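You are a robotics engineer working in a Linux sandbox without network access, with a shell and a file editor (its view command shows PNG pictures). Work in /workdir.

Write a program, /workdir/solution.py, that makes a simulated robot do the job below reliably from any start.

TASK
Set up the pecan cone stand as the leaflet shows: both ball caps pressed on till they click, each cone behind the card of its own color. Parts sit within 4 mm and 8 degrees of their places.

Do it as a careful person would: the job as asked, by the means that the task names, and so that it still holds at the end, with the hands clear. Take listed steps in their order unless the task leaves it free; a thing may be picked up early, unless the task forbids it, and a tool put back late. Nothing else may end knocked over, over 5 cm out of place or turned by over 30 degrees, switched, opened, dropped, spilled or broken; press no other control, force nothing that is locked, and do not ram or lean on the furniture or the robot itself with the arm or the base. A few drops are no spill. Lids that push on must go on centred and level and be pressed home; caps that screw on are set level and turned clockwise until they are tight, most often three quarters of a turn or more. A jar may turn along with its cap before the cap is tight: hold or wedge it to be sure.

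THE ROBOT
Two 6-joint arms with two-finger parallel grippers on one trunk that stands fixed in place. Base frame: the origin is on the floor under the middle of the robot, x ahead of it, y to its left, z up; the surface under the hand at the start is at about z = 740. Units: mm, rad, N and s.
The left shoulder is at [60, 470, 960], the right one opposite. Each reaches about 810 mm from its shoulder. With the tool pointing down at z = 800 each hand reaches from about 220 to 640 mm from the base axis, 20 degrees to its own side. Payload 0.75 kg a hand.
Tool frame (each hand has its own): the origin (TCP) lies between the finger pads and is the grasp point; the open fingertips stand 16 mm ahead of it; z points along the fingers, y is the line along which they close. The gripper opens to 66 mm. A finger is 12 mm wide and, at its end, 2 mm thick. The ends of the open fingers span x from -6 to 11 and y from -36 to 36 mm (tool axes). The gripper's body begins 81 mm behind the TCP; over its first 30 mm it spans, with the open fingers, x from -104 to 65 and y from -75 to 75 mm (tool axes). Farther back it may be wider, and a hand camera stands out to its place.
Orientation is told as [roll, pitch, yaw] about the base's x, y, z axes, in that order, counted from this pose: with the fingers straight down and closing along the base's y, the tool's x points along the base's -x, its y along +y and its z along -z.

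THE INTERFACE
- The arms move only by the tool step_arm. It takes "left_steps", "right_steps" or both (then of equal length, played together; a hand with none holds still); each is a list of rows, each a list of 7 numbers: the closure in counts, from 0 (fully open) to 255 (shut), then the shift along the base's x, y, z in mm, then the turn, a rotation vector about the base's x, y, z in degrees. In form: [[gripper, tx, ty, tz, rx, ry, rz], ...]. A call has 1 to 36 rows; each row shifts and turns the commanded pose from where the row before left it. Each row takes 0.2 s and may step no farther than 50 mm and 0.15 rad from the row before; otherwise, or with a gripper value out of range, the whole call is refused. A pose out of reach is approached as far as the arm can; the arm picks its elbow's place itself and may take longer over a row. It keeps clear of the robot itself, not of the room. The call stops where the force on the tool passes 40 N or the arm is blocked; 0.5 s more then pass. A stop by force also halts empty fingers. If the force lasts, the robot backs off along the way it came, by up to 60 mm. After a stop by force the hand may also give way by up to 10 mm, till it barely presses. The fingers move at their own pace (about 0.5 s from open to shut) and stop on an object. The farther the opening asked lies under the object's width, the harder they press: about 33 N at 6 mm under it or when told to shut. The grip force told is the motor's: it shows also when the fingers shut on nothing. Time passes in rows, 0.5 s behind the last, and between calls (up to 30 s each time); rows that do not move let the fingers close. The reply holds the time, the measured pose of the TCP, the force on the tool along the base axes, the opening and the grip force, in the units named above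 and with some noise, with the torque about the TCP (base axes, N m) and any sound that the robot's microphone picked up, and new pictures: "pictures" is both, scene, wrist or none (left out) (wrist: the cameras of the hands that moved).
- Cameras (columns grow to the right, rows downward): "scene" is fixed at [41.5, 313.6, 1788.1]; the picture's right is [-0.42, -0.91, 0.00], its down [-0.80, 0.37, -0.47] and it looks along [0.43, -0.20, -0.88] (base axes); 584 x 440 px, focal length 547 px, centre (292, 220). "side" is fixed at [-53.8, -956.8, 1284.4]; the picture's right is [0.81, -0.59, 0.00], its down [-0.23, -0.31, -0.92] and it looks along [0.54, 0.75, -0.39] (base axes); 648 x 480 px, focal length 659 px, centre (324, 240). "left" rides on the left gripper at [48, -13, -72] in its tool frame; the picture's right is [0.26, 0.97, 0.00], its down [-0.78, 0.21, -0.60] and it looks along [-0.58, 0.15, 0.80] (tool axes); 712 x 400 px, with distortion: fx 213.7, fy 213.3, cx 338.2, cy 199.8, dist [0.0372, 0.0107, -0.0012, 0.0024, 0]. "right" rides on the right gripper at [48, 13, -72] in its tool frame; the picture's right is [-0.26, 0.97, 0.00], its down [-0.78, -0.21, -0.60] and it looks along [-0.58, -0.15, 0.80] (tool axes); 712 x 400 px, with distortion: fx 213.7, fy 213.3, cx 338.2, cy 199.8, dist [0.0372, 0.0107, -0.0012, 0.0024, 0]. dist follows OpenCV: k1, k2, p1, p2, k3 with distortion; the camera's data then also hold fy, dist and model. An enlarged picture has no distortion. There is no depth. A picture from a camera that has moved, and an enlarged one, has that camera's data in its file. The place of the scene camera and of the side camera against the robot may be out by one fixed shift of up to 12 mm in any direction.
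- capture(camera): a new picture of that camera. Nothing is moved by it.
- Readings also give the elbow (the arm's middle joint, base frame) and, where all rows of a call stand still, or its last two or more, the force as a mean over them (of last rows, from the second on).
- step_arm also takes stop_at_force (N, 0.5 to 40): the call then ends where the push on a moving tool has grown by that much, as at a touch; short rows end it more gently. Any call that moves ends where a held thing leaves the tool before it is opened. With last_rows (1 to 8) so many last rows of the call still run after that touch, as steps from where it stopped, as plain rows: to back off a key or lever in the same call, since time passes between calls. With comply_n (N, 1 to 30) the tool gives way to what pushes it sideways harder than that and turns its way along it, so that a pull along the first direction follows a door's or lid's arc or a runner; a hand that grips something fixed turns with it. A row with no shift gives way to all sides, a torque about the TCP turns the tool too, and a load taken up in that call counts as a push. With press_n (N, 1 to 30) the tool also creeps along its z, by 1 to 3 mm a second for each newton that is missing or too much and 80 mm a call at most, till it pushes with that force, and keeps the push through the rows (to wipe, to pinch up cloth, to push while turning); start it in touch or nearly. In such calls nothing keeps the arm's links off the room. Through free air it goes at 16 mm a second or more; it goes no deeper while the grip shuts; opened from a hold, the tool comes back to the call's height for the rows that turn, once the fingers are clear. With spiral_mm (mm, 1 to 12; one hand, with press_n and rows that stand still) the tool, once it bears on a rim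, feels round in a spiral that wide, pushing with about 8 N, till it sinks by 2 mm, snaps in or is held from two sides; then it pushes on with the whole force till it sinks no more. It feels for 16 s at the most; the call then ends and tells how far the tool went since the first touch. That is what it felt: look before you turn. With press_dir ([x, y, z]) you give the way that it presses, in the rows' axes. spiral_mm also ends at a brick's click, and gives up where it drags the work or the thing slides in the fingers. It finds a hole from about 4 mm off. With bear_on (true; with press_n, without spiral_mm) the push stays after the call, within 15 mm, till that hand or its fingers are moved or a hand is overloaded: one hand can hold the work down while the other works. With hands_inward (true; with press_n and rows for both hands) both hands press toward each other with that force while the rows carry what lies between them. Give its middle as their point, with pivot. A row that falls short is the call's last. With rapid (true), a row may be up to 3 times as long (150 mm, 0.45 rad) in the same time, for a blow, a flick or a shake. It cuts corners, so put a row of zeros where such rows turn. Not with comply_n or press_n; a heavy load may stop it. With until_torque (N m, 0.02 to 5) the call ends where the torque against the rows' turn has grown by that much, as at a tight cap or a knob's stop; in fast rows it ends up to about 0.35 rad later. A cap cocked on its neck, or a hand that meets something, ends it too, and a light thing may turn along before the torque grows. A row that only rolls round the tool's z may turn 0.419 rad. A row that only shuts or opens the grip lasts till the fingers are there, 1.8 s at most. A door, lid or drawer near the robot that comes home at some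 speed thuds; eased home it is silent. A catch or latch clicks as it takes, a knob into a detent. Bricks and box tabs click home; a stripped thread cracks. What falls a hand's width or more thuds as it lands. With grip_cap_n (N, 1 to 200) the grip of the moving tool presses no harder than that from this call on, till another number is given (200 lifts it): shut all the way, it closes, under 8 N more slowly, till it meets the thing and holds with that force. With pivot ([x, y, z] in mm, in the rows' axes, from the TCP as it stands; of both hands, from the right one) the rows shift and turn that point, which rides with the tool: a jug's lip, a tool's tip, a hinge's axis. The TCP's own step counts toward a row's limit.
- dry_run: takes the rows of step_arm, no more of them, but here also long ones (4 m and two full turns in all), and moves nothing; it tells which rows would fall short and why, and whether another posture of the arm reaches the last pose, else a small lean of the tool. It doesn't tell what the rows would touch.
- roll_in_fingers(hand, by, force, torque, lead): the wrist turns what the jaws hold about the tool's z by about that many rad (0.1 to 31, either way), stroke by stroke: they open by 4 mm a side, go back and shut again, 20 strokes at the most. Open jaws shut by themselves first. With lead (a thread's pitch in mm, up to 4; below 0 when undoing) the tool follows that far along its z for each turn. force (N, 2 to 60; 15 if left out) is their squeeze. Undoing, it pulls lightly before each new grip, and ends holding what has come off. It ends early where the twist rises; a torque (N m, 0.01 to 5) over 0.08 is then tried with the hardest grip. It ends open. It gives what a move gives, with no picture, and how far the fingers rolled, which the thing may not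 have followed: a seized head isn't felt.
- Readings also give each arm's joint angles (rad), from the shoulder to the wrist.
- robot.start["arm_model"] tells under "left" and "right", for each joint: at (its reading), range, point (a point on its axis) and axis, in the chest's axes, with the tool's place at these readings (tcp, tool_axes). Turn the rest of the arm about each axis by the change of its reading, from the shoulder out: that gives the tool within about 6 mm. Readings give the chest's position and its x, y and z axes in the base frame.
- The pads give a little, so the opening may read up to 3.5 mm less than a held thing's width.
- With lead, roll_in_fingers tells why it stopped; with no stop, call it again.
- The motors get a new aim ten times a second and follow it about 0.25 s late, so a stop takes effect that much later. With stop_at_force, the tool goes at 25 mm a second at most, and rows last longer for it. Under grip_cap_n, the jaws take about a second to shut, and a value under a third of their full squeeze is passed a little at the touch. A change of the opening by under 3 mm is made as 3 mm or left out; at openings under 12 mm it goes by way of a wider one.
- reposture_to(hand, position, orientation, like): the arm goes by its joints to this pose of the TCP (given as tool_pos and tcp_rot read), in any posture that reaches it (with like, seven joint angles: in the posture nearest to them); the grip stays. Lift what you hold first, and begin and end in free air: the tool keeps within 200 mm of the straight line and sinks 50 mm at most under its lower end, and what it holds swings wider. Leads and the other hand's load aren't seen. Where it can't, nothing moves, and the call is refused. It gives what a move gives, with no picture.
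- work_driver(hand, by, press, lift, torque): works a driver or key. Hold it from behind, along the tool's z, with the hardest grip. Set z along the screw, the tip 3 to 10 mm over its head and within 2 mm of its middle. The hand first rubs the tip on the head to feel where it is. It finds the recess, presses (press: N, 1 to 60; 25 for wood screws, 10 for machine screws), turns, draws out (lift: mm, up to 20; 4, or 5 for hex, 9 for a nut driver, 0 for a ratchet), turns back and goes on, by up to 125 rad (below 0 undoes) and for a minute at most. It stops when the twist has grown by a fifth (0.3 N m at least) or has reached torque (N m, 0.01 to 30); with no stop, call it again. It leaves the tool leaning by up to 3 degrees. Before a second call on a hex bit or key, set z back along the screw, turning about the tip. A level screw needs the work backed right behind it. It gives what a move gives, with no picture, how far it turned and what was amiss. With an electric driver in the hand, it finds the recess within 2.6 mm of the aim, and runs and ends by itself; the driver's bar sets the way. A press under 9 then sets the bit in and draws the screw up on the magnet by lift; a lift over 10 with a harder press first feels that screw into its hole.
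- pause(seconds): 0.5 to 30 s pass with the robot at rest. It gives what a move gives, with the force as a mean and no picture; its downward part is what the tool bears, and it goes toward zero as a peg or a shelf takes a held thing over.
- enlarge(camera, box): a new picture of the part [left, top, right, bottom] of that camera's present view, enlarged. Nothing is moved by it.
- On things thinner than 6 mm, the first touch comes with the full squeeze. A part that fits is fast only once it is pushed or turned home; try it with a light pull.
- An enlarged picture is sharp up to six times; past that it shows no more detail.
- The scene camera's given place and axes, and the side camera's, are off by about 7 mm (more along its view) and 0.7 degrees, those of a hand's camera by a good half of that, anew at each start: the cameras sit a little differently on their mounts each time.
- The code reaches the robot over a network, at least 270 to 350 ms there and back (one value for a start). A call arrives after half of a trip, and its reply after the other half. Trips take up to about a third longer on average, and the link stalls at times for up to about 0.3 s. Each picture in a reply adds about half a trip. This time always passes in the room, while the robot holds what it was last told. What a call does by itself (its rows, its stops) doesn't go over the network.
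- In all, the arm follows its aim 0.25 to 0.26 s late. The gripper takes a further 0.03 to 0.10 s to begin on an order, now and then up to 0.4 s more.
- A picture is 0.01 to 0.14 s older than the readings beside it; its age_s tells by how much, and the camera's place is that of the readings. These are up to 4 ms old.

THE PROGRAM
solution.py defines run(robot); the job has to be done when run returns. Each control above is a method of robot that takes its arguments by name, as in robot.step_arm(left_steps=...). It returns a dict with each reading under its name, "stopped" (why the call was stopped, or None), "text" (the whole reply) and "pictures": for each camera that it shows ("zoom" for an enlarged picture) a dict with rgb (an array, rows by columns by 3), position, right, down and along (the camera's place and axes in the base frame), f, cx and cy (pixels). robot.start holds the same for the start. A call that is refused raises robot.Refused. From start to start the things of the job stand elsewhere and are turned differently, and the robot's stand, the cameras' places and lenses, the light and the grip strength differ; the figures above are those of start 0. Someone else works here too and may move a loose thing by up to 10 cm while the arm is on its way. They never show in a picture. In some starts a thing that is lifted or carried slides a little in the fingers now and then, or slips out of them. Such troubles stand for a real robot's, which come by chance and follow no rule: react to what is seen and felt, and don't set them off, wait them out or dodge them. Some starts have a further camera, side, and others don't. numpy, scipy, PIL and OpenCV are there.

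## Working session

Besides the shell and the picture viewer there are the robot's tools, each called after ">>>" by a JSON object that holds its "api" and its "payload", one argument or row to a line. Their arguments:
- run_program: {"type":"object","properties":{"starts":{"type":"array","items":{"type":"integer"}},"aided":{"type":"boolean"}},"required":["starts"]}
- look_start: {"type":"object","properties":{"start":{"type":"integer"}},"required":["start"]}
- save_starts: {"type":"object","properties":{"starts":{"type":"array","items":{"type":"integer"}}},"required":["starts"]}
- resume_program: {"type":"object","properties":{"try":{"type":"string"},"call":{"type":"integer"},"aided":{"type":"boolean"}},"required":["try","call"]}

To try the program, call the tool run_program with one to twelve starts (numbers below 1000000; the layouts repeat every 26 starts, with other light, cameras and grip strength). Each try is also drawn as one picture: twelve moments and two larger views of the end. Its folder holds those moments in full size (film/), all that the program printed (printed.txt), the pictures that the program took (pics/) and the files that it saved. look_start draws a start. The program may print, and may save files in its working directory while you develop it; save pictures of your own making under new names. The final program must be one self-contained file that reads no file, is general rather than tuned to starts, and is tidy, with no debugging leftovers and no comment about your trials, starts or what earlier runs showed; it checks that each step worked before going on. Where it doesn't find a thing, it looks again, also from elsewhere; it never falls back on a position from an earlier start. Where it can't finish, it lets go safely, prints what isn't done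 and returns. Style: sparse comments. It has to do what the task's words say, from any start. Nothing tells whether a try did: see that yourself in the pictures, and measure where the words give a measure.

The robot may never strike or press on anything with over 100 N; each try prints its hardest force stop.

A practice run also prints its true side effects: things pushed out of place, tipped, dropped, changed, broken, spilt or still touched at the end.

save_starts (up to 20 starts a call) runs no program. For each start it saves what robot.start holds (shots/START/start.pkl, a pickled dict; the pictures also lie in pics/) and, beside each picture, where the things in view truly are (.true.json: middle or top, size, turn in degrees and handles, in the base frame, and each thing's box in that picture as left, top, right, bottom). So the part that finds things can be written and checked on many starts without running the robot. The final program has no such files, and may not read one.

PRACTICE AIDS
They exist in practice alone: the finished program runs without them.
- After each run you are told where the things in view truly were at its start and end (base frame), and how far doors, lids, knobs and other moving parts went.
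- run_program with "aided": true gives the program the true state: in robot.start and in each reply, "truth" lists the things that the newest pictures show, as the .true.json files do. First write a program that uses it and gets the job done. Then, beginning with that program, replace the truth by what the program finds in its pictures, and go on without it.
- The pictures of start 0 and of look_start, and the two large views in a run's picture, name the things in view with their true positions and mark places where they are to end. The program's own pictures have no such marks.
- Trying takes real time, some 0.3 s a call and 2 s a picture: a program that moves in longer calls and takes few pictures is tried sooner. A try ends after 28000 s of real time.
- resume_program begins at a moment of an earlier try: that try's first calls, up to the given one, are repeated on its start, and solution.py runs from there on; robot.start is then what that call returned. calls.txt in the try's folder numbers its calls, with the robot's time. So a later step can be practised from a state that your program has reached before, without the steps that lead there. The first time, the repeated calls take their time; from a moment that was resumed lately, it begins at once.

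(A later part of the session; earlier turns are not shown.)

```bash
cd /workdir; cat src/i_skill.py src/j_job.py
```

```text
# ---------------------------------------------------------------- handling

def surroundings(thing, margin):
    P = apply(thing.T, np.vstack(thing.shape.corners))
    return np.array(slices(np.c_[P.min(0) - margin, P.max(0) + margin]))


class Handler(Planner):
    """Takes things up, passes them on, slides them and lays them down."""

    def sight(self, cameras, P, focus):
        for thing, sure in zip(focus, self.look(cameras, P, focus)):
            if sure < 0.45:
                raise Trouble(f"the {thing} isn't to be seen where it should be")

    def line_up(self, arm, target, points, tolerance, look=None):
        """Brings points that ride with the tool over their places; look, on the way, puts the target right."""
        for attempt in range(8):
            arm.descend(target(), max(0.9 - 0.25 * attempt, 0.4))
            miss = arm.miss(target(), points)
            if look and attempt == 0:
                look()
            elif norm(miss[:, :2], axis=1).max() < tolerance * (1 + 0.15 * attempt) and abs(miss[:, 2]).max() < 1.5:
                return

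    def grasp(self, arm, thing, hold, grips, opening=None):
        arm.set_fingers(opening or grips.opening)
        above = lambda: raised(thing.T @ hold, grips.rise)
        self.travel(arm, above())
        P = np.vstack([round_about(apply(thing.T @ hold, TIP), 65), round_about(thing.middle, 65)])
        self.sight([arm.name], P, {thing: 5})
        self.line_up(arm, above, [TIP], 1.0)
        arm.move(thing.T @ hold, speed=8)
        self.shut_on(arm, thing, hold, grips)

    def shut_on(self, arm, thing, hold, grips):
        slip = untwist(inv(arm.T) @ thing.T @ hold, TIP) * [1, 0, 1, 0, 1, 0]
        arm.set_fingers(0, grips.force)
        if not -4.5 < arm.width - grips.width < 3:
            raise Trouble(f"the fingers missed the {thing}")
        arm.hold(thing, twist(slip, TIP) @ inv(hold))

    def take(self, arm, thing, hold):
        grips = LIFTS[thing.kind]
        self.grasp(arm, thing, hold, grips)
        arm.move(raised(arm.T, 13), speed=4)
        arm.move(raised(arm.T, grips.rise - 10), speed=10)
        if arm.width < grips.width - 6:
            raise Trouble(f"the {thing} slipped out")

    def let_go(self, arm, grips):
        arm.held = None
        arm.set_fingers(grips.opening)
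        arm.move(raised(arm.T, grips.rise), speed=10)

    def turn_for(self, arm, T, rise):
        """Of the turns that leave the held thing looking the same, takes the one that suits the arm best at T."""
        grips = copy(LIFTS[arm.held.kind])
        grips.poses, grips.costs = inv(arm.grip)[None], np.zeros(1)
        stances = Stances(self, arm, arm.held, [T], grips, max(rise, grips.rise))
        while not stances.confirm(0, 0):
            if stances.best[0, 0] == np.inf:
                raise Trouble(f"the {arm.held} sits awkwardly in the fingers")
        arm.hold(arm.held, inv(stances.hold(0, 0)))

    def watch_held(self, arm, P, first, others=()):
        self.sight([arm.name, *self.fixed], P, {arm.held: 3 if first else 1, **{t: 4 if first else 1 for t in others}})

    def lay(self, arm, T):
        thing = arm.held
        self.turn_for(arm, T, 0)
        tool = lambda height: raised(T, height) @ inv(arm.grip)
        self.travel(arm, tool(25))
        P = surroundings(Thing(thing.kind, T=T), 35)
        self.watch_held(arm, P, True)
        self.line_up(arm, lambda: tool(12), [TIP], 2.0)
        arm.move(tool(-2), speed=4)
        thing.T, thing.on = T, None
        for under in self.all(thing.kind):
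            if norm(T[:3, 3] - raised(under.T, 10)[:3, 3]) < 15 and T[2, 3] > under.T[2, 3] + 5:
                thing.sit(under, inv(under.T) @ raised(at(*T[:2, 3], TABLE, yaw_of(T)), 10), sliding(1.5, 0.8))
        self.let_go(arm, LIFTS[thing.kind])
        self.sight([arm.name], P, {thing: 5})

    def hand_over(self, giver, T, holds):
        """Takes the held thing to T, where the other hand takes it over."""
        thing, taker, grips = giver.held, self.other(giver), LIFTS[giver.held.kind]
        given, taken = holds
        turn = min(grips.turns, key=lambda turn: norm(turn @ inv(giver.grip) - given))
        giver.hold(thing, giver.grip @ inv(turn))
        self.travel(giver, T @ inv(giver.grip))
        taker.set_fingers(grips.opening)
        before = lambda: backed(thing.T @ taken, 45)
        self.travel(taker, before(), giving_way=False)
        P = round_about(thing.middle, 130)
        self.sight([taker.name, giver.name], P, {thing: 3})
        self.line_up(taker, before, [TIP], 1.5)
        taker.move(thing.T @ taken, speed=8)
        self.shut_on(taker, thing, taken, grips)
        giver.held = None
        giver.set_fingers(grips.opening)
        giver.move(backed(giver.T, 60), speed=12)
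        self.park(giver)

    def slide(self, thing, way):
        """Slides a thing along as much of the way as one hold allows."""
        grips = SLIDES[thing.kind]
        options = [Stances(self, arm, thing, way, grips, grips.rise) for arm in self.arms.values()]
        while True:
            costs = np.array([stances.best for stances in options])
            lasting = np.isfinite(costs.cumsum(1))
            gains = np.where(lasting, 1 - 0.25 * np.minimum(costs, 3), 0).sum(1)
            k, g = np.unravel_index(gains.argmax(), gains.shape)
            count = lasting[k, :, g].sum()
            if count < 2:
                raise Trouble(f"there is no hold to slide the {thing} by")
            if all(options[k].confirm(p, g) for p in range(count)):
                break
        arm = options[k].arm
        self.grasp(arm, thing, grips.poses[g], grips)
        lead = np.zeros(6)
        for first in range(1, count, 3):
            part = way[first:min(first + 3, count)]
            arm.move(*(twist(lead, T[:3, 3]) @ T @ inv(arm.grip) for T in part), speed=8)
            self.set_level(arm, thing)
            lead = np.clip(0.5 * lead + 0.7 * untwist(part[-1] @ inv(thing.T), thing.T[:3, 3]), -LEAD, LEAD)
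        arm.move(arm.T)
        arm.held, thing.on = None, None
        self.let_go(arm, grips)
        self.sight([arm.name, "scene"], surroundings(thing, 20), {thing: 5})

    def set_level(self, arm, thing):
        """Looks where a thing has got to that is held but lies on the table."""
        thing.T, thing.on, arm.held = at(*thing.T[:2, 3], TABLE, yaw_of(thing.T)), None, None
        self.sight([arm.name, "scene"], surroundings(thing, 20), {thing: 10})
        arm.hold(thing, inv(arm.T) @ thing.T)

    def swing(self, thing):
        """Turns a thing that lies too far across the arms' way to be held, by shutting the fingers on it askew."""
        grips = SLIDES[thing.kind]
        for skew in rad([15, -15, 25, -25, 35, -35]):
            swung = np.array([twist(np.r_[0, 0, 0, skew * Z], apply(thing.T @ hold, TIP)) @ thing.T for hold in grips.poses])
            room = floor_room(footprint(thing, swung), self.obstacles(thing)[:-1])
            for arm in self.arms.values():
                costs = strain(arm, swung @ grips.poses) + grips.costs
                for g in np.argsort(costs):
                    tool = swung[g] @ grips.poses[g]
                    if costs[g] < 2 and room[g] > 10 and self.crowding(arm, thing, tool, grips, grips.rise) < np.inf:
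                        self.grasp(arm, thing, inv(thing.T) @ tool, grips, OPEN)
                        arm.hold(thing, inv(grips.poses[g]))
                        self.set_level(arm, thing)
                        thing.on = None
                        return self.let_go(arm, grips)
        raise Trouble(f"the {thing} is out of reach")


LEAD = np.array([7, 7, 0, 0, 0, rad(5)])


# ---------------------------------------------------------------- the job

# for each kind: how deep it goes onto or into its place, how well it has to be lined up, and its play when there
FITS = {"board": (10, 0.4, spread((0.4, 0.5, 0.3), (0.2, 0.6, 0.3))),
        "shelf": (22, 0.7, spread((0.8, 0.5, 0.4), (0.3, 0.2, 0.3))),
        "cap": (12, 0.6, spread((0.8, 0.6, 1.0), 0.1)),
        "cone": (73, 2.0, spread((0.8, 0.8, 1.0), (2.0, 2.0, 0.1))),
        "post": (12, 0.6, spread((0.8, 0.6, 0.5), (0.6, 0.6, 0.1))),
        "sign": (14, 0.7, spread((1.2, 0.8, 0.5), (1.0, 0.2, 0.4))),
        "card": (10, 0.35, spread((0.4, 0.4, 0.7), (2.5, 0.5, 0.5)))}


class Place:
    """Where a part belongs: on a point of one or two parts that are put up before it."""

    def __init__(self, name, kind, paint, *bearers):
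        self.name, self.kind, self.paint, self.bearers, self.thing = name, kind, paint, bearers, None
        self.seat = at(*np.mean([apply(place.seat, point) for place, point in bearers], 0)) if bearers else np.eye(4)

    def goal(self):
        points = [apply(place.thing.T, point) for place, point in self.bearers]
        along = points[1] - points[0] if len(points) == 2 else self.bearers[0][0].thing.T[:3, 0]
        return at(*np.mean(points, 0), np.arctan2(along[1], along[0]))


def leaflet_steps():
    """The base, and the places in the order of the leaflet."""
    base, ends = Place("base", "base", None), (("left", -END), ("right", END))
    rows = [(paint, COLOURS[paint]) for paint in ("blue", "green", "red")]
    boards = [Place(f"{end} end board", "board", None, (base, (u, 14, 6))) for end, u in ends]
    on_boards = lambda name, kind, point: [Place(f"{end} {name}", kind, None, (board, point))
                                           for (end, _), board in zip(ends, boards)]
    front = Place("front shelf", "shelf", None, *((board, (0, -36, 82)) for board in boards))
    back = Place("back shelf", "shelf", None, *((board, (0, 36, 110)) for board in boards))
    caps, posts = on_boards("ball cap", "cap", (0, -36, 92)), on_boards("sign post", "post", (0, 36, 120))
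    cones = lambda row, shelf: [Place(f"{paint} {row} cone", "cone", paint, (shelf, (u, 0, -63))) for paint, u in rows]
    sign = Place("sign", "sign", None, *((post, (0, 0, 71)) for post in posts))
    cards = [Place(f"{paint} card", "card", paint, (base, (u, -72, 6))) for paint, u in rows]
    return base, [*boards, front, back, *caps, *cones("back", back), *posts, sign, *cones("front", front), *cards]


class Job(Handler):
    def __init__(self, robot):
        super().__init__(robot)
        self.ground, self.places = leaflet_steps()

    @property
    def base(self):
        return self.ground.thing

    def loose(self, kind=None, paint=None):
        """The parts that aren't put up yet and have nothing lying on them."""
        return [t for t in self.things if t.kind in LIFTS and kind in (None, t.kind) and paint in (None, t.paint)
                and t.on is not self.base and self.family(t) == [t]]

    def site_cost(self, poses):
        """How hard it would be to put the stand up with its base at each of the poses."""
        rack = self.all("rack")[0]
        near = min(self.arms.values(), key=lambda arm: norm(shoulder(arm.side) - rack.middle))
        overhang = self.edge - footprint(self.base, poses)[..., 0].min(1)
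        costs = np.where((overhang < 55) & (poses[:, 0, 3] < 480), np.maximum(overhang, 0) / 60, np.inf)
        for place in self.places:
            if place.kind in ("board", "card", "shelf", "sign") and np.isfinite(costs).any():
                arm, grips, ok = near if place.kind in ("board", "card") else self.other(near), LIFTS[place.kind], costs < 9
                costs[ok] += Stances(self, arm, None, poses[ok] @ place.seat, grips, grips.rise).best.min(1)
                costs[~ok] = np.inf
        return costs

    def bring_base(self):
        """Does the next move that gets the base to where both arms can work on it; tells whether it is there."""
        movable = [t for t in self.things if t.kind in ("shelf", "cap", "cone")]
        way = self.way_over_table(self.base, self.site_cost, movable)
        if way is None:
            raise Trouble("there is no way to get the base within reach")
        if len(way) == 1:
            return True
        prints = footprint(self.base, way[1:])
        blocking = [t for t in movable if floor_room(prints, [t]).min() < 10]
        if not blocking:
            self.slide(self.base, way)
            return False
        plans = []
        for thing in [self.family(t)[-1] for t in blocking]:
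            place = next(p for p in self.places if p.kind == thing.kind and p.paint in (None, thing.paint))
            stops = self.stops(thing, [Thing("base", T=T) for T in way])
            plans.append((*self.by_table(self.stances(thing, [thing.T]), stops, self.stances(thing, [way[-1] @ place.seat])), thing))
        cost, arm, hold, stop, thing = min(plans, key=lambda plan: plan[0])
        if cost == np.inf:
            raise Trouble(f"the {thing} can't be got out of the way of the base")
        self.take(arm, thing, hold)
        self.lay(arm, stop)
        return False

    def fill(self, place):
        """Does the next move that gets a part to its place; tells whether it is there."""
        rise = FITS[place.kind][0] + 8
        options = [(t, self.stances(t, [t.T]), self.stances(t, [self.release_pose(place)], rise))
                   for t in self.loose(place.kind, place.paint)]
        if not options:
            raise Trouble(f"there is no part for the {place.name}")
        cost, arm, hold, _, thing = min(((*self.direct(starts, ends), t) for t, starts, ends in options), key=lambda p: p[0])
        if cost < np.inf:
            self.take(arm, thing, hold)
            return self.put_up(arm, place)
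        for thing, starts, ends in options:
            cost, arm, hold, meeting, holds = self.by_hand(thing, starts, ends)
            if cost < np.inf:
                self.take(arm, thing, hold)
                self.hand_over(arm, meeting, holds)
                return self.put_up(self.other(arm), place)
        for thing, starts, ends in options:
            cost, arm, hold, stop = self.by_table(starts, self.stops(thing), ends)
            if cost < np.inf:
                self.take(arm, thing, hold)
                self.lay(arm, stop)
                return False
        if place.kind not in SLIDES:
            raise Trouble(f"the {thing} can't be got to its place")
        worth = lambda poses: 3 * np.min([some.best.min(1) for some in self.stances(thing, poses)], 0)
        way = self.way_over_table(thing, worth)
        if way is None or len(way) == 1:
            self.swing(thing)
        else:
            self.slide(thing, way)
        return False

    def release_pose(self, place):
        """Where a part is let go. A card is leant forward, as the cones leave no room for the hand above it."""
        if place.kind == "card":
            return place.goal() @ at(z=10) @ pose(rx(rad(12))) @ at(z=-3.5)
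        return place.goal()

    def put_up(self, arm, place):
        thing, (depth, tolerance, play) = arm.held, FITS[place.kind]
        depth = 3.5 if place.kind == "card" else depth
        self.turn_for(arm, self.release_pose(place), depth + 8)
        tool = lambda height: raised(self.release_pose(place), height) @ inv(arm.grip)
        self.travel(arm, tool(depth + 15))
        bearers = [bearer.thing for bearer, _ in place.bearers]
        P = surroundings(Thing(thing.kind, T=raised(place.goal(), depth / 2)), 30)
        half = thing.shape.box_half * 0.9 * (thing.shape.box_half > 25) * [1, 1, 0]
        ends = lambda: apply(arm.grip, [half, -half])
        look = lambda: self.watch_held(arm, P, False, [self.base])
        self.watch_held(arm, P, True, [self.base])
        for attempt in range(8):
            self.line_up(arm, lambda: tool(depth + 3), ends(), tolerance, look if attempt % 2 == 0 else None)
            arm.move(tool(max(depth - 5, -2)), speed=2.5)
            if arm.miss(tool(depth), ends())[:, 2].min() > 2.2:
                break
            arm.move(raised(arm.T, 8), speed=4)
        else:
            raise Trouble(f"the {thing} doesn't go in")
        arm.move(tool(-2), speed=6)
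        arm.push(*[4] * 3)
        if place.kind == "cap":
            for force in (10, 16, 22, 28):
                arm.push(*[force] * 4)
                if "click" in arm.heard:
                    break
        arm.push(0, 0)
        thing.T = place.goal()
        thing.sit(self.base, place.seat, play, (0, 0, depth))
        self.let_go(arm, LIFTS[thing.kind])
        self.sight([arm.name, *self.fixed], P, {thing: 3})
        place.thing = thing
        return True

    def assemble(self):
        self.survey()
        self.ground.thing = self.all("base")[0]
        while not self.bring_base():
            pass
        for place in self.places:
            while not self.fill(place):
                pass
        for arm in self.arms.values():
            self.park(arm)
```

```bash
cd /workdir; for f in dev/t4.py dev/hooks.py dev/mk.py dev/ed.py dev/cfg.py dev/dry.py dev/fake.py dev/off.py dev/replay.py dev/logr.py dev/viz.py dev/lib.py; do echo "#### $f"; cat $f; done
```

```text
#### dev/t4.py
import hooks,os,traceback
from hooks import say
def run(robot):
    robot=hooks.install(globals(),robot); hooks.trace(globals())
    cfg={}; exec(open('/workdir/dev/cfg.py').read(),cfg)
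    try:
        if robot.start['time_s']>0: job=hooks.restore()
        else:
            job=Job(robot); job.survey(); job.ground.thing=job.all('base')[0]; say('missing',job.missing(),'edge',job.edge); hooks.checkpoint(job,'survey')
        if not job.places[0].thing:
            while not job.bring_base(): hooks.checkpoint(job,'base')
        for place in job.places:
            if place.name==cfg['STOP']: break
            while not place.thing:
                job.fill(place); hooks.checkpoint(job,place.name)
    except Exception: say(traceback.format_exc()); print(traceback.format_exc()[-200:])
#### dev/hooks.py
"""development hooks: logging, overlays, checkpoints"""
import pickle,time,os,cv2,numpy as np
from logr import Log
from viz import draw,sheet
class Ctx: n=0; t0=time.time(); c0=time.process_time(); log=None
def wire(im,v,things,col,s=1):
    for t in things:
        for c in t.shape.corners:
            uv,d=v.project(c@t.T[:3,:3].T+t.T[:3,3])
            if d.min()>3:
                h=cv2.convexHull(((uv+.5)*s-.5).astype(np.float32))[:,0]; cv2.polylines(im,[np.round(h*16).astype(np.int32)],True,col,1,cv2.LINE_AA,4)
def say(*a):
    with open('dev.txt','a') as f: print(f'[{Ctx.log.n if Ctx.log else 0}]',*a,file=f)
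def install(G,robot):
    Ctx.log=robot=Log(robot); np.set_printoptions(precision=2,suppress=True,linewidth=200)
    Scene,Trace=G['Scene'],G['Trace']; fit=Scene.fit
    def fit2(self,views,focus):
        Ctx.n+=1; T0={t:t.T.copy() for t in focus}; t0=time.process_time()
        out=fit(self,views,focus); ims=[]
        for v in views:
            ims.append(draw([Trace(v,self.things,most=900)],1))
        os.makedirs('looks',exist_ok=True); sheet(ims,f'looks/{Ctx.n:03d}.jpg',len(ims))
        msg=[]
        for t,q in zip(focus,out):
            xi=G['untwist'](t.T@G['inv'](T0[t]),T0[t][:3,3]); msg.append(f'{t} {q:.2f} d{xi[:3].round(1)} {np.degrees(xi[3:]).round(1)}')
        say(f'look{Ctx.n}',','.join(f"{v.camera}{G['support']([Trace(v,self.things)]):.2f}" for v in views),' | '.join(msg),*[f'{n[0]}b{a.bias[:3].round(1)}{np.degrees(np.linalg.norm(a.bias[3:])):.2f}' for n,a in self.arms.items() if any(v.camera==n for v in views)],f'{time.process_time()-t0:.1f}s')
        return out
    Scene.fit=fit2
    return robot

class P(pickle.Pickler):
    def persistent_id(s,o):
        G=Ctx.G
        if o is Ctx.log: return ('robot',)
        if isinstance(o,type) and G.get(o.__name__) is o and o.__module__==G['Thing'].__module__: return ('class',o.__name__)
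        if isinstance(o,G['Shape']):
            for k,v in G['SHAPES'].items():
                if v is o: return ('shape',k)
class U(pickle.Unpickler):
    def persistent_load(s,p): return Ctx.log if p[0]=='robot' else Ctx.G[p[1]] if p[0]=='class' else Ctx.G['SHAPES'][p[1]]
def checkpoint(job,what=''):
    os.makedirs('ck',exist_ok=True); lenses=job.lenses
    for l in lenses.values():
        for a in ('rgb','smooth','distances','paints'): l.__dict__.pop(a,None)
    with open(f'ck/{Ctx.log.n}.pkl','wb') as f: P(f).dump(job)
    r=Ctx.log.lastmove; np.save(f'ck/{Ctx.log.n}.npy',np.r_[r['left_tool_pos'],r['right_tool_pos'],r['left_tcp_rot'],r['right_tcp_rot'],r['time_s']/300])
    say('CHECKPOINT',what,f'wall {time.time()-Ctx.t0:.0f}s')
def restore(path=None):
    import glob
    if path is None:
        r=Ctx.log.start; sig=np.r_[r['left_tool_pos'],r['right_tool_pos'],r['left_tcp_rot'],r['right_tcp_rot'],r['time_s']/300]
        d,path=min((np.linalg.norm(np.load(f)-sig),f[:-3]+'pkl') for f in glob.glob('/workdir/runs/*/ck/*.npy')); say('resume',path,d)
    Ctx.log.n=int(os.path.basename(path)[:-4])
    with open(path,'rb') as f: return U(f).load()
def trace(G):
    """log the skills"""
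    Ctx.G=G; Job,Arm=G['Job'],G['Arm']
    def wrap(cls,name,before=None,after=None):
        f=getattr(cls,name)
        def g(self,*a,**k):
            if before: say(name,before(self,*a,**k))
            r=f(self,*a,**k)
            if after: say(name,after(self,r,*a,**k))
            return r
        setattr(cls,name,g)
    lean=lambda T:f'{np.degrees(np.arccos(-T[2,2])):.0f}'
    wrap(Job,'grasp',lambda s,arm,t,h,*a:f'{arm.name} {t} at {t.T[:3,3].round(0)} lean {lean(t.T@h)}')
    wrap(Job,'lay',lambda s,arm,T:f'{T[:3,3].round(0)}')
    wrap(Job,'put_up',lambda s,arm,p:f'{arm.name} {p.name}')
    wrap(Job,'slide',lambda s,t,way:f'{t} {len(way)} to {way[-1][:2,3].round(0)} {np.degrees(G["yaw_of"](way[-1])):.0f}')
    wrap(Arm,'set_fingers',None,lambda s,r,w,*a:f'{w} -> {s.width}')
    wrap(Arm,'push',None,lambda s,r,*f:f'{f} at {s.T[:3,3].round(1)} F {Ctx.log.last[s.name+"_contact_force"]} w {s.width} {"CLICK" if "click" in s.heard else ""}')
    wrap(Arm,'move',None,lambda s,r,*p,**k:f'miss {s.miss(p[-1],[G["TIP"]])[0].round(1)} {np.degrees(G["rotvec"](p[-1][:3,:3]@s.T[:3,:3].T)).round(1)} z {s.T[2,3]:.1f} F {Ctx.log.last[s.name+"_contact_force"]}')
    wrap(Arm,'descend',None,lambda s,r,T,g:f'miss {s.miss(T,[G["TIP"]])[0].round(1)} {np.degrees(G["rotvec"](T[:3,:3]@s.T[:3,:3].T)).round(1)} z {s.T[2,3]:.1f} way {s.way.round(1)}')
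#### dev/mk.py
"""mk.py [test file] : builds solution.py from src (+ a development tail)"""
import glob,sys
src=''.join(open(f).read() for f in sorted(glob.glob('/workdir/src/[a-z]_*.py')))
if len(sys.argv)>1: src+='\n\nimport sys; sys.path.insert(0,"/workdir/dev")\n'+open(sys.argv[1]).read()
compile(src,'solution.py','exec'); open('/workdir/solution.py','w').write(src); print(len(src.splitlines()),'lines')
#### dev/ed.py
def sub(f,a,b,n=1):
    p=f if f.startswith('/') else '/workdir/src/'+f; s=open(p).read(); assert s.count(a)>=1,(f,a)
    if n==1: assert s.count(a)==1,(f,a,s.count(a))
    open(p,'w').write(s.replace(a,b))
def cut(f,a,b,new):
    """replaces from the text a up to (not including) the text b"""
    p=f if f.startswith('/') else '/workdir/src/'+f; s=open(p).read(); assert s.count(a)==1,(f,a,s.count(a)); i=s.index(a); j=s.index(b,i+1) if b else len(s)
    open(p,'w').write(s[:i]+new+s[j:])
#### dev/cfg.py
STOP='none'; RESUME=''
#### dev/dry.py
"""dry.py layouts.. : the whole job on the kinematic fake"""
import sys,time,traceback; sys.path.insert(0,'/workdir/dev')
from lib import *; from off import *; from viz import sheet
import fake
class Dry(Job):
    def look(s,cameras,P,focus): s.pics+=len(cameras); return [1]*len(focus)
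    def survey(s): pass
    def glance(s,*a,**k): pass
    def shut_on(s,arm,thing,hold,grips):
        s.robot.stop[arm.name]=grips.width; super().shut_on(arm,thing,hold,grips)
    def note(s,m): s.log.append(m)
    def grasp(s,arm,thing,hold,grips,*a):
        s.note(f'{arm.name[0].upper()}:{thing.kind}{deg(np.arccos(-(thing.T@hold)[2,2])):.0f}'); super().grasp(arm,thing,hold,grips,*a)
    def lay(s,arm,T): s.note(f'lay({T[0,3]:.0f},{T[1,3]:.0f},{T[2,3]-TABLE:.0f})'); super().lay(arm,T)
    def hand_over(s,*a): s.note('hand'); super().hand_over(*a)
    def swing(s,*a): s.note('swing'); super().swing(*a)
    def slide(s,thing,way):
        s.ims.append(top(s,f'{s.n} slide',[Thing(thing.kind,T=T) for T in way[1::2]])); super().slide(thing,way); s.note(f'slid({thing.T[0,3]:.0f},{thing.T[1,3]:.0f},{deg(yaw_of(thing.T)):.0f})')
    def put_up(s,arm,place):
        r=super().put_up(arm,place); s.note(f'>{deg(np.arccos(-arm.T[2,2])):.0f}'); return r
    def route(s,arm,goal,apart):
        r=super().route(arm,goal,apart)
        if r is None and apart<5:
            load=arm.held and (arm.held.shape,arm.grip); others=s.obstacles(arm.held)+s.other(arm).bodies
            for nm,q in (('from',arm.q),('to',goal)):
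                print(nm,arm.name,q.round(2),forward(arm.side,q)[:3,3].round(0),[(o.kind,o.middle.round(0),round(x,1)) for o in others for x in [s.room(arm,q,arm.width,[o],25,load)] if x<20])
        return r
_gw=grown_way
def grown_way(*a):
    t=time.time(); r=_gw(*a); c.note(f'[rrt {r and len(r)} {time.time()-t:.0f}s]'); return r
ims=[]
for n in map(int,sys.argv[1:]):
    t0=time.time(); c=scene(globals(),n,Dry); c.log=[]; c.ims=[]; c.n=n; c.pics=0
    try:
        for a in c.arms.values(): c.park(a)
        c.assemble(); res='ok'
    except Trouble as e: res='TROUBLE '+str(e)
    except Exception: res=traceback.format_exc()
    print(n,res,f'{time.time()-t0:.0f}s calls {c.robot.n} rows {c.robot.rows} pics {c.pics}\n  ',' '.join(c.log),flush=True); ims+=c.ims+[top(c,f'{n} end')]
sheet(ims,f'/tmp/dry{sys.argv[1]}.png',4)
#### dev/fake.py
"""a robot without physics or pictures, for trying the planner"""
import pickle,numpy as np
class Fake:
    class Refused(Exception): pass
    def __init__(s,G,start):
        s.G=G; s.start=pickle.load(open(f'/workdir/shots/{start}/start.pkl','rb')); s.r={k:v for k,v in s.start.items() if k!='pictures'}; s.aim={}; s.rows=0; s.n=0; s.stop={'left':0,'right':0}
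        s.r.update(stopped=None,text='click')
    def put(s,h):
        G=s.G; side=G['SIDES'][h]; q=G['inverse'](side,s.aim[h]); q=q-(G['levers'](side,q)*G['SAG']).sum(1); T=G['forward'](side,q)
        s.r[h+'_tool_pos']=T[:3,3].copy(); s.r[h+'_tcp_rot']=G['Rotation'].from_matrix(T[:3,:3]@G['DOWN']).as_euler('xyz'); s.n+=1
        return dict(s.r)
    def reposture_to(s,hand,position,orientation):
        G=s.G; s.aim[hand]=G['pose'](G['Rotation'].from_euler('xyz',orientation).as_matrix()@G['DOWN'],position); return s.put(hand)
    def step_arm(s,left_steps=None,right_steps=None,**kw):
        G=s.G; h='left' if left_steps else 'right'
        if h not in s.aim: s.reposture_to(h,s.r[h+'_tool_pos'],s.r[h+'_tcp_rot'])
        for x in left_steps or right_steps:
            T=s.aim[h]; s.aim[h]=G['pose'](G['rot'](np.radians(x[4:]))@T[:3,:3],T[:3,3]+x[1:4]); s.rows+=1; s.r[h+'_gripper_width']=66-x[0]*.2588 if x[0]<255 else s.stop[h]
        return s.put(h)
#### dev/off.py
"""offline scenes"""
import pickle,cv2,numpy as np
from fake import Fake
def scene(G,n,cls=None):
    S=pickle.load(open('/workdir/dev/scenes.pkl','rb'))[n]; c=(cls or G['Cell'])(Fake(G,n)); c.edge=S['edge']
    for k,p,T in S['things']:
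        if k=='rack':
            g=G['stocked_rack'](); G['put'](g,T); c.things+=g
        elif k not in('board','post','card'): c.things.append(G['Thing'](k,p,T))
    c.parks={name:c.parking_places(arm)[0] for name,arm in c.arms.items()}
    return c
COL={'red':(220,30,30),'green':(0,160,0),'blue':(30,60,220),'white':(120,120,120),'dark':(60,30,0),None:(190,130,50)}
def top(c,title='',extra=(),s=.36):
    im=np.full((int(800*s),int(1180*s),3),255,np.uint8); px=lambda P:np.round(np.c_[600-P[:,1],900-P[:,0]]*s*16).astype(np.int32)
    cv2.line(im,*map(tuple,px(np.array([[c.edge,600],[c.edge,-600]]))),(0,0,0),1,cv2.LINE_AA,4)
    for y in (470,-470):
        for r in (521,625): cv2.circle(im,tuple(px(np.array([[60,y]]))[0]),int(r*s*16),(215,215,215),1,cv2.LINE_AA,4)
    for t in list(c.things)+list(extra):
        for k in t.shape.corners:
            cv2.polylines(im,[cv2.convexHull(px(k@t.T[:3,:3].T+t.T[:3,3]))],True,COL[t.paint] if t in c.things else (200,0,200),1,cv2.LINE_AA,4)
        if t.kind=='base': cv2.line(im,*map(tuple,px(np.array([[-90,-72,0],[90,-72,0]])@t.T[:3,:3].T+t.T[:3,3])),(200,0,200),2,cv2.LINE_AA,4)
    cv2.putText(im,title,(im.shape[1]-150,16),0,.5,(0,0,0)); cv2.rectangle(im,(0,0),(im.shape[1]-1,im.shape[0]-1),(0,0,0))
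    return im
#### dev/replay.py
"""feeds a logged try back to the program"""
from logr import load,pic
class Replay:
    class Refused(Exception): pass
    def __init__(s,run,first=0):
        s.L=load(f'/workdir/runs/{run}/log.pkl'); s.start=s.get(0); s.n=first; s.i=first
    def get(s,i):
        r=dict(s.L[i][2]); r['pictures']={k:pic(p) for k,p in r['pictures'].items()}; return r
    def __getattr__(s,name):
        def call(**kw):
            s.i+=1; s.n+=1
            if s.i>=len(s.L) or s.L[s.i][0]!=name: raise StopIteration(f'call {s.i} {name}')
            s.last=s.get(s.i); return s.last
        return call
#### dev/logr.py
import pickle,time,numpy as np,cv2
class Log:
    """wraps the robot and records each call"""
    def __init__(s,robot,name='log.pkl'):
        s.r=robot; s.f=open(name,'wb'); s.Refused=robot.Refused; s.start=robot.start; s.n=0; s.lastmove=s.last=robot.start; s.put('start',{},robot.start)
    def put(s,name,kw,r,note=None):
        r=dict(r); pics={}
        for c,p in (r.get('pictures') or {}).items():
            p=dict(p); p['png']=cv2.imencode('.png',p.pop('rgb'))[1]; pics[c]=p
        r['pictures']=pics
        pickle.dump((name,kw,r),s.f); s.f.flush()
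    def note(s,**kw):
        pickle.dump(('note',kw,{}),s.f); s.f.flush()
    def __getattr__(s,name):
        def call(**kw):
            r=getattr(s.r,name)(**kw); s.n+=1; s.put(name,kw,r); s.last=r
            if 'left_tool_pos' in r: s.lastmove=r
            odd=[l for l in r.get('text','').split('\n') if l and not l.startswith(('time_s','left_','right_','chest','left j','right j'))]
            if name!='enlarge' and (odd or r.get('stopped')):
                with open('dev.txt','a') as f: print(f'[{s.n}] !!',r.get('stopped'),odd,file=f)
            return r
        return call
def load(path):
    out=[]
    with open(path,'rb') as f:
        while True:
            try: n,kw,r=pickle.load(f)
            except Exception: break
            out.append((n,kw,r))
    return out
def pic(p):
    p=dict(p); p['rgb']=cv2.imdecode(p['png'],1); return p
#### dev/viz.py
import numpy as np, cv2
from PIL import Image
def draw(traces,s=2,meas=True):
    v=traces[0].view
    im=cv2.resize(v.rgb,None,fx=s,fy=s,interpolation=cv2.INTER_CUBIC)
    for t in traces:
        if not len(t): continue
        t.update(); o,c=t.measure(2)
        for p,oo,cc in zip(t.uv,o,c):
            col=(0,255,0) if (abs(oo)<1.3 and cc>0) else (255,0,255)
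            cv2.circle(im,tuple(int(round(x*16)) for x in (p+.5)*s-.5),int(16*(1.0 if s<1.5 else 1.3)),col,-1,cv2.LINE_AA,4)
    return im
def sheet(ims,out,cols=2):
    w=max(i.shape[1] for i in ims);h=max(i.shape[0] for i in ims); rows=(len(ims)+cols-1)//cols
    W=np.zeros((h*rows,w*cols,3),np.uint8)
    for i,im in enumerate(ims):
        W[h*(i//cols):h*(i//cols)+im.shape[0],w*(i%cols):w*(i%cols)+im.shape[1]]=im
        cv2.putText(W,str(i),(w*(i%cols)+4,h*(i//cols)+16),0,0.55,(0,255,255),2)
    Image.fromarray(W).save(out)
def plot(curves,w=640,h=170,title=''):
    im=np.full((h,w,3),255,np.uint8); allv=np.concatenate(curves); lo,hi=allv.min(),allv.max(); hi=max(hi,lo+1e-6)
    Y=lambda v:int(h-10-(v-lo)/(hi-lo)*(h-20)); step=10**np.floor(np.log10((hi-lo)/1.5))
    for g in np.arange(np.ceil(lo/step)*step,hi,step): cv2.line(im,(0,Y(g)),(w,Y(g)),(225,225,225)); cv2.putText(im,'%g'%round(g,6),(0,Y(g)),0,.35,(90,90,90))
    for c,col in zip(curves,((220,0,0),(0,0,220),(0,150,0),(200,130,0))):
        P=np.array([(30+i*(w-40)//max(len(c)-1,1),Y(v)) for i,v in enumerate(c)],np.int32); cv2.polylines(im,[P],False,col,1,cv2.LINE_AA)
        for p in P: cv2.circle(im,tuple(int(x) for x in p),2,col,-1)
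    cv2.rectangle(im,(0,0),(w-1,h-1),(0,0,0)); cv2.putText(im,title,(40,14),0,.45,(0,0,0)); return im
#### dev/lib.py
import glob,os
_src=''.join(open(f).read() for f in sorted(glob.glob('/workdir/src/[a-z]_*.py')))
os.makedirs('/tmp/libsrc',exist_ok=True); _p=f'/tmp/libsrc/s{os.getpid()}.py'; open(_p,'w').write(_src)
exec(compile(_src,_p,'exec'))
np.set_printoptions(precision=2,suppress=True,linewidth=200)
```

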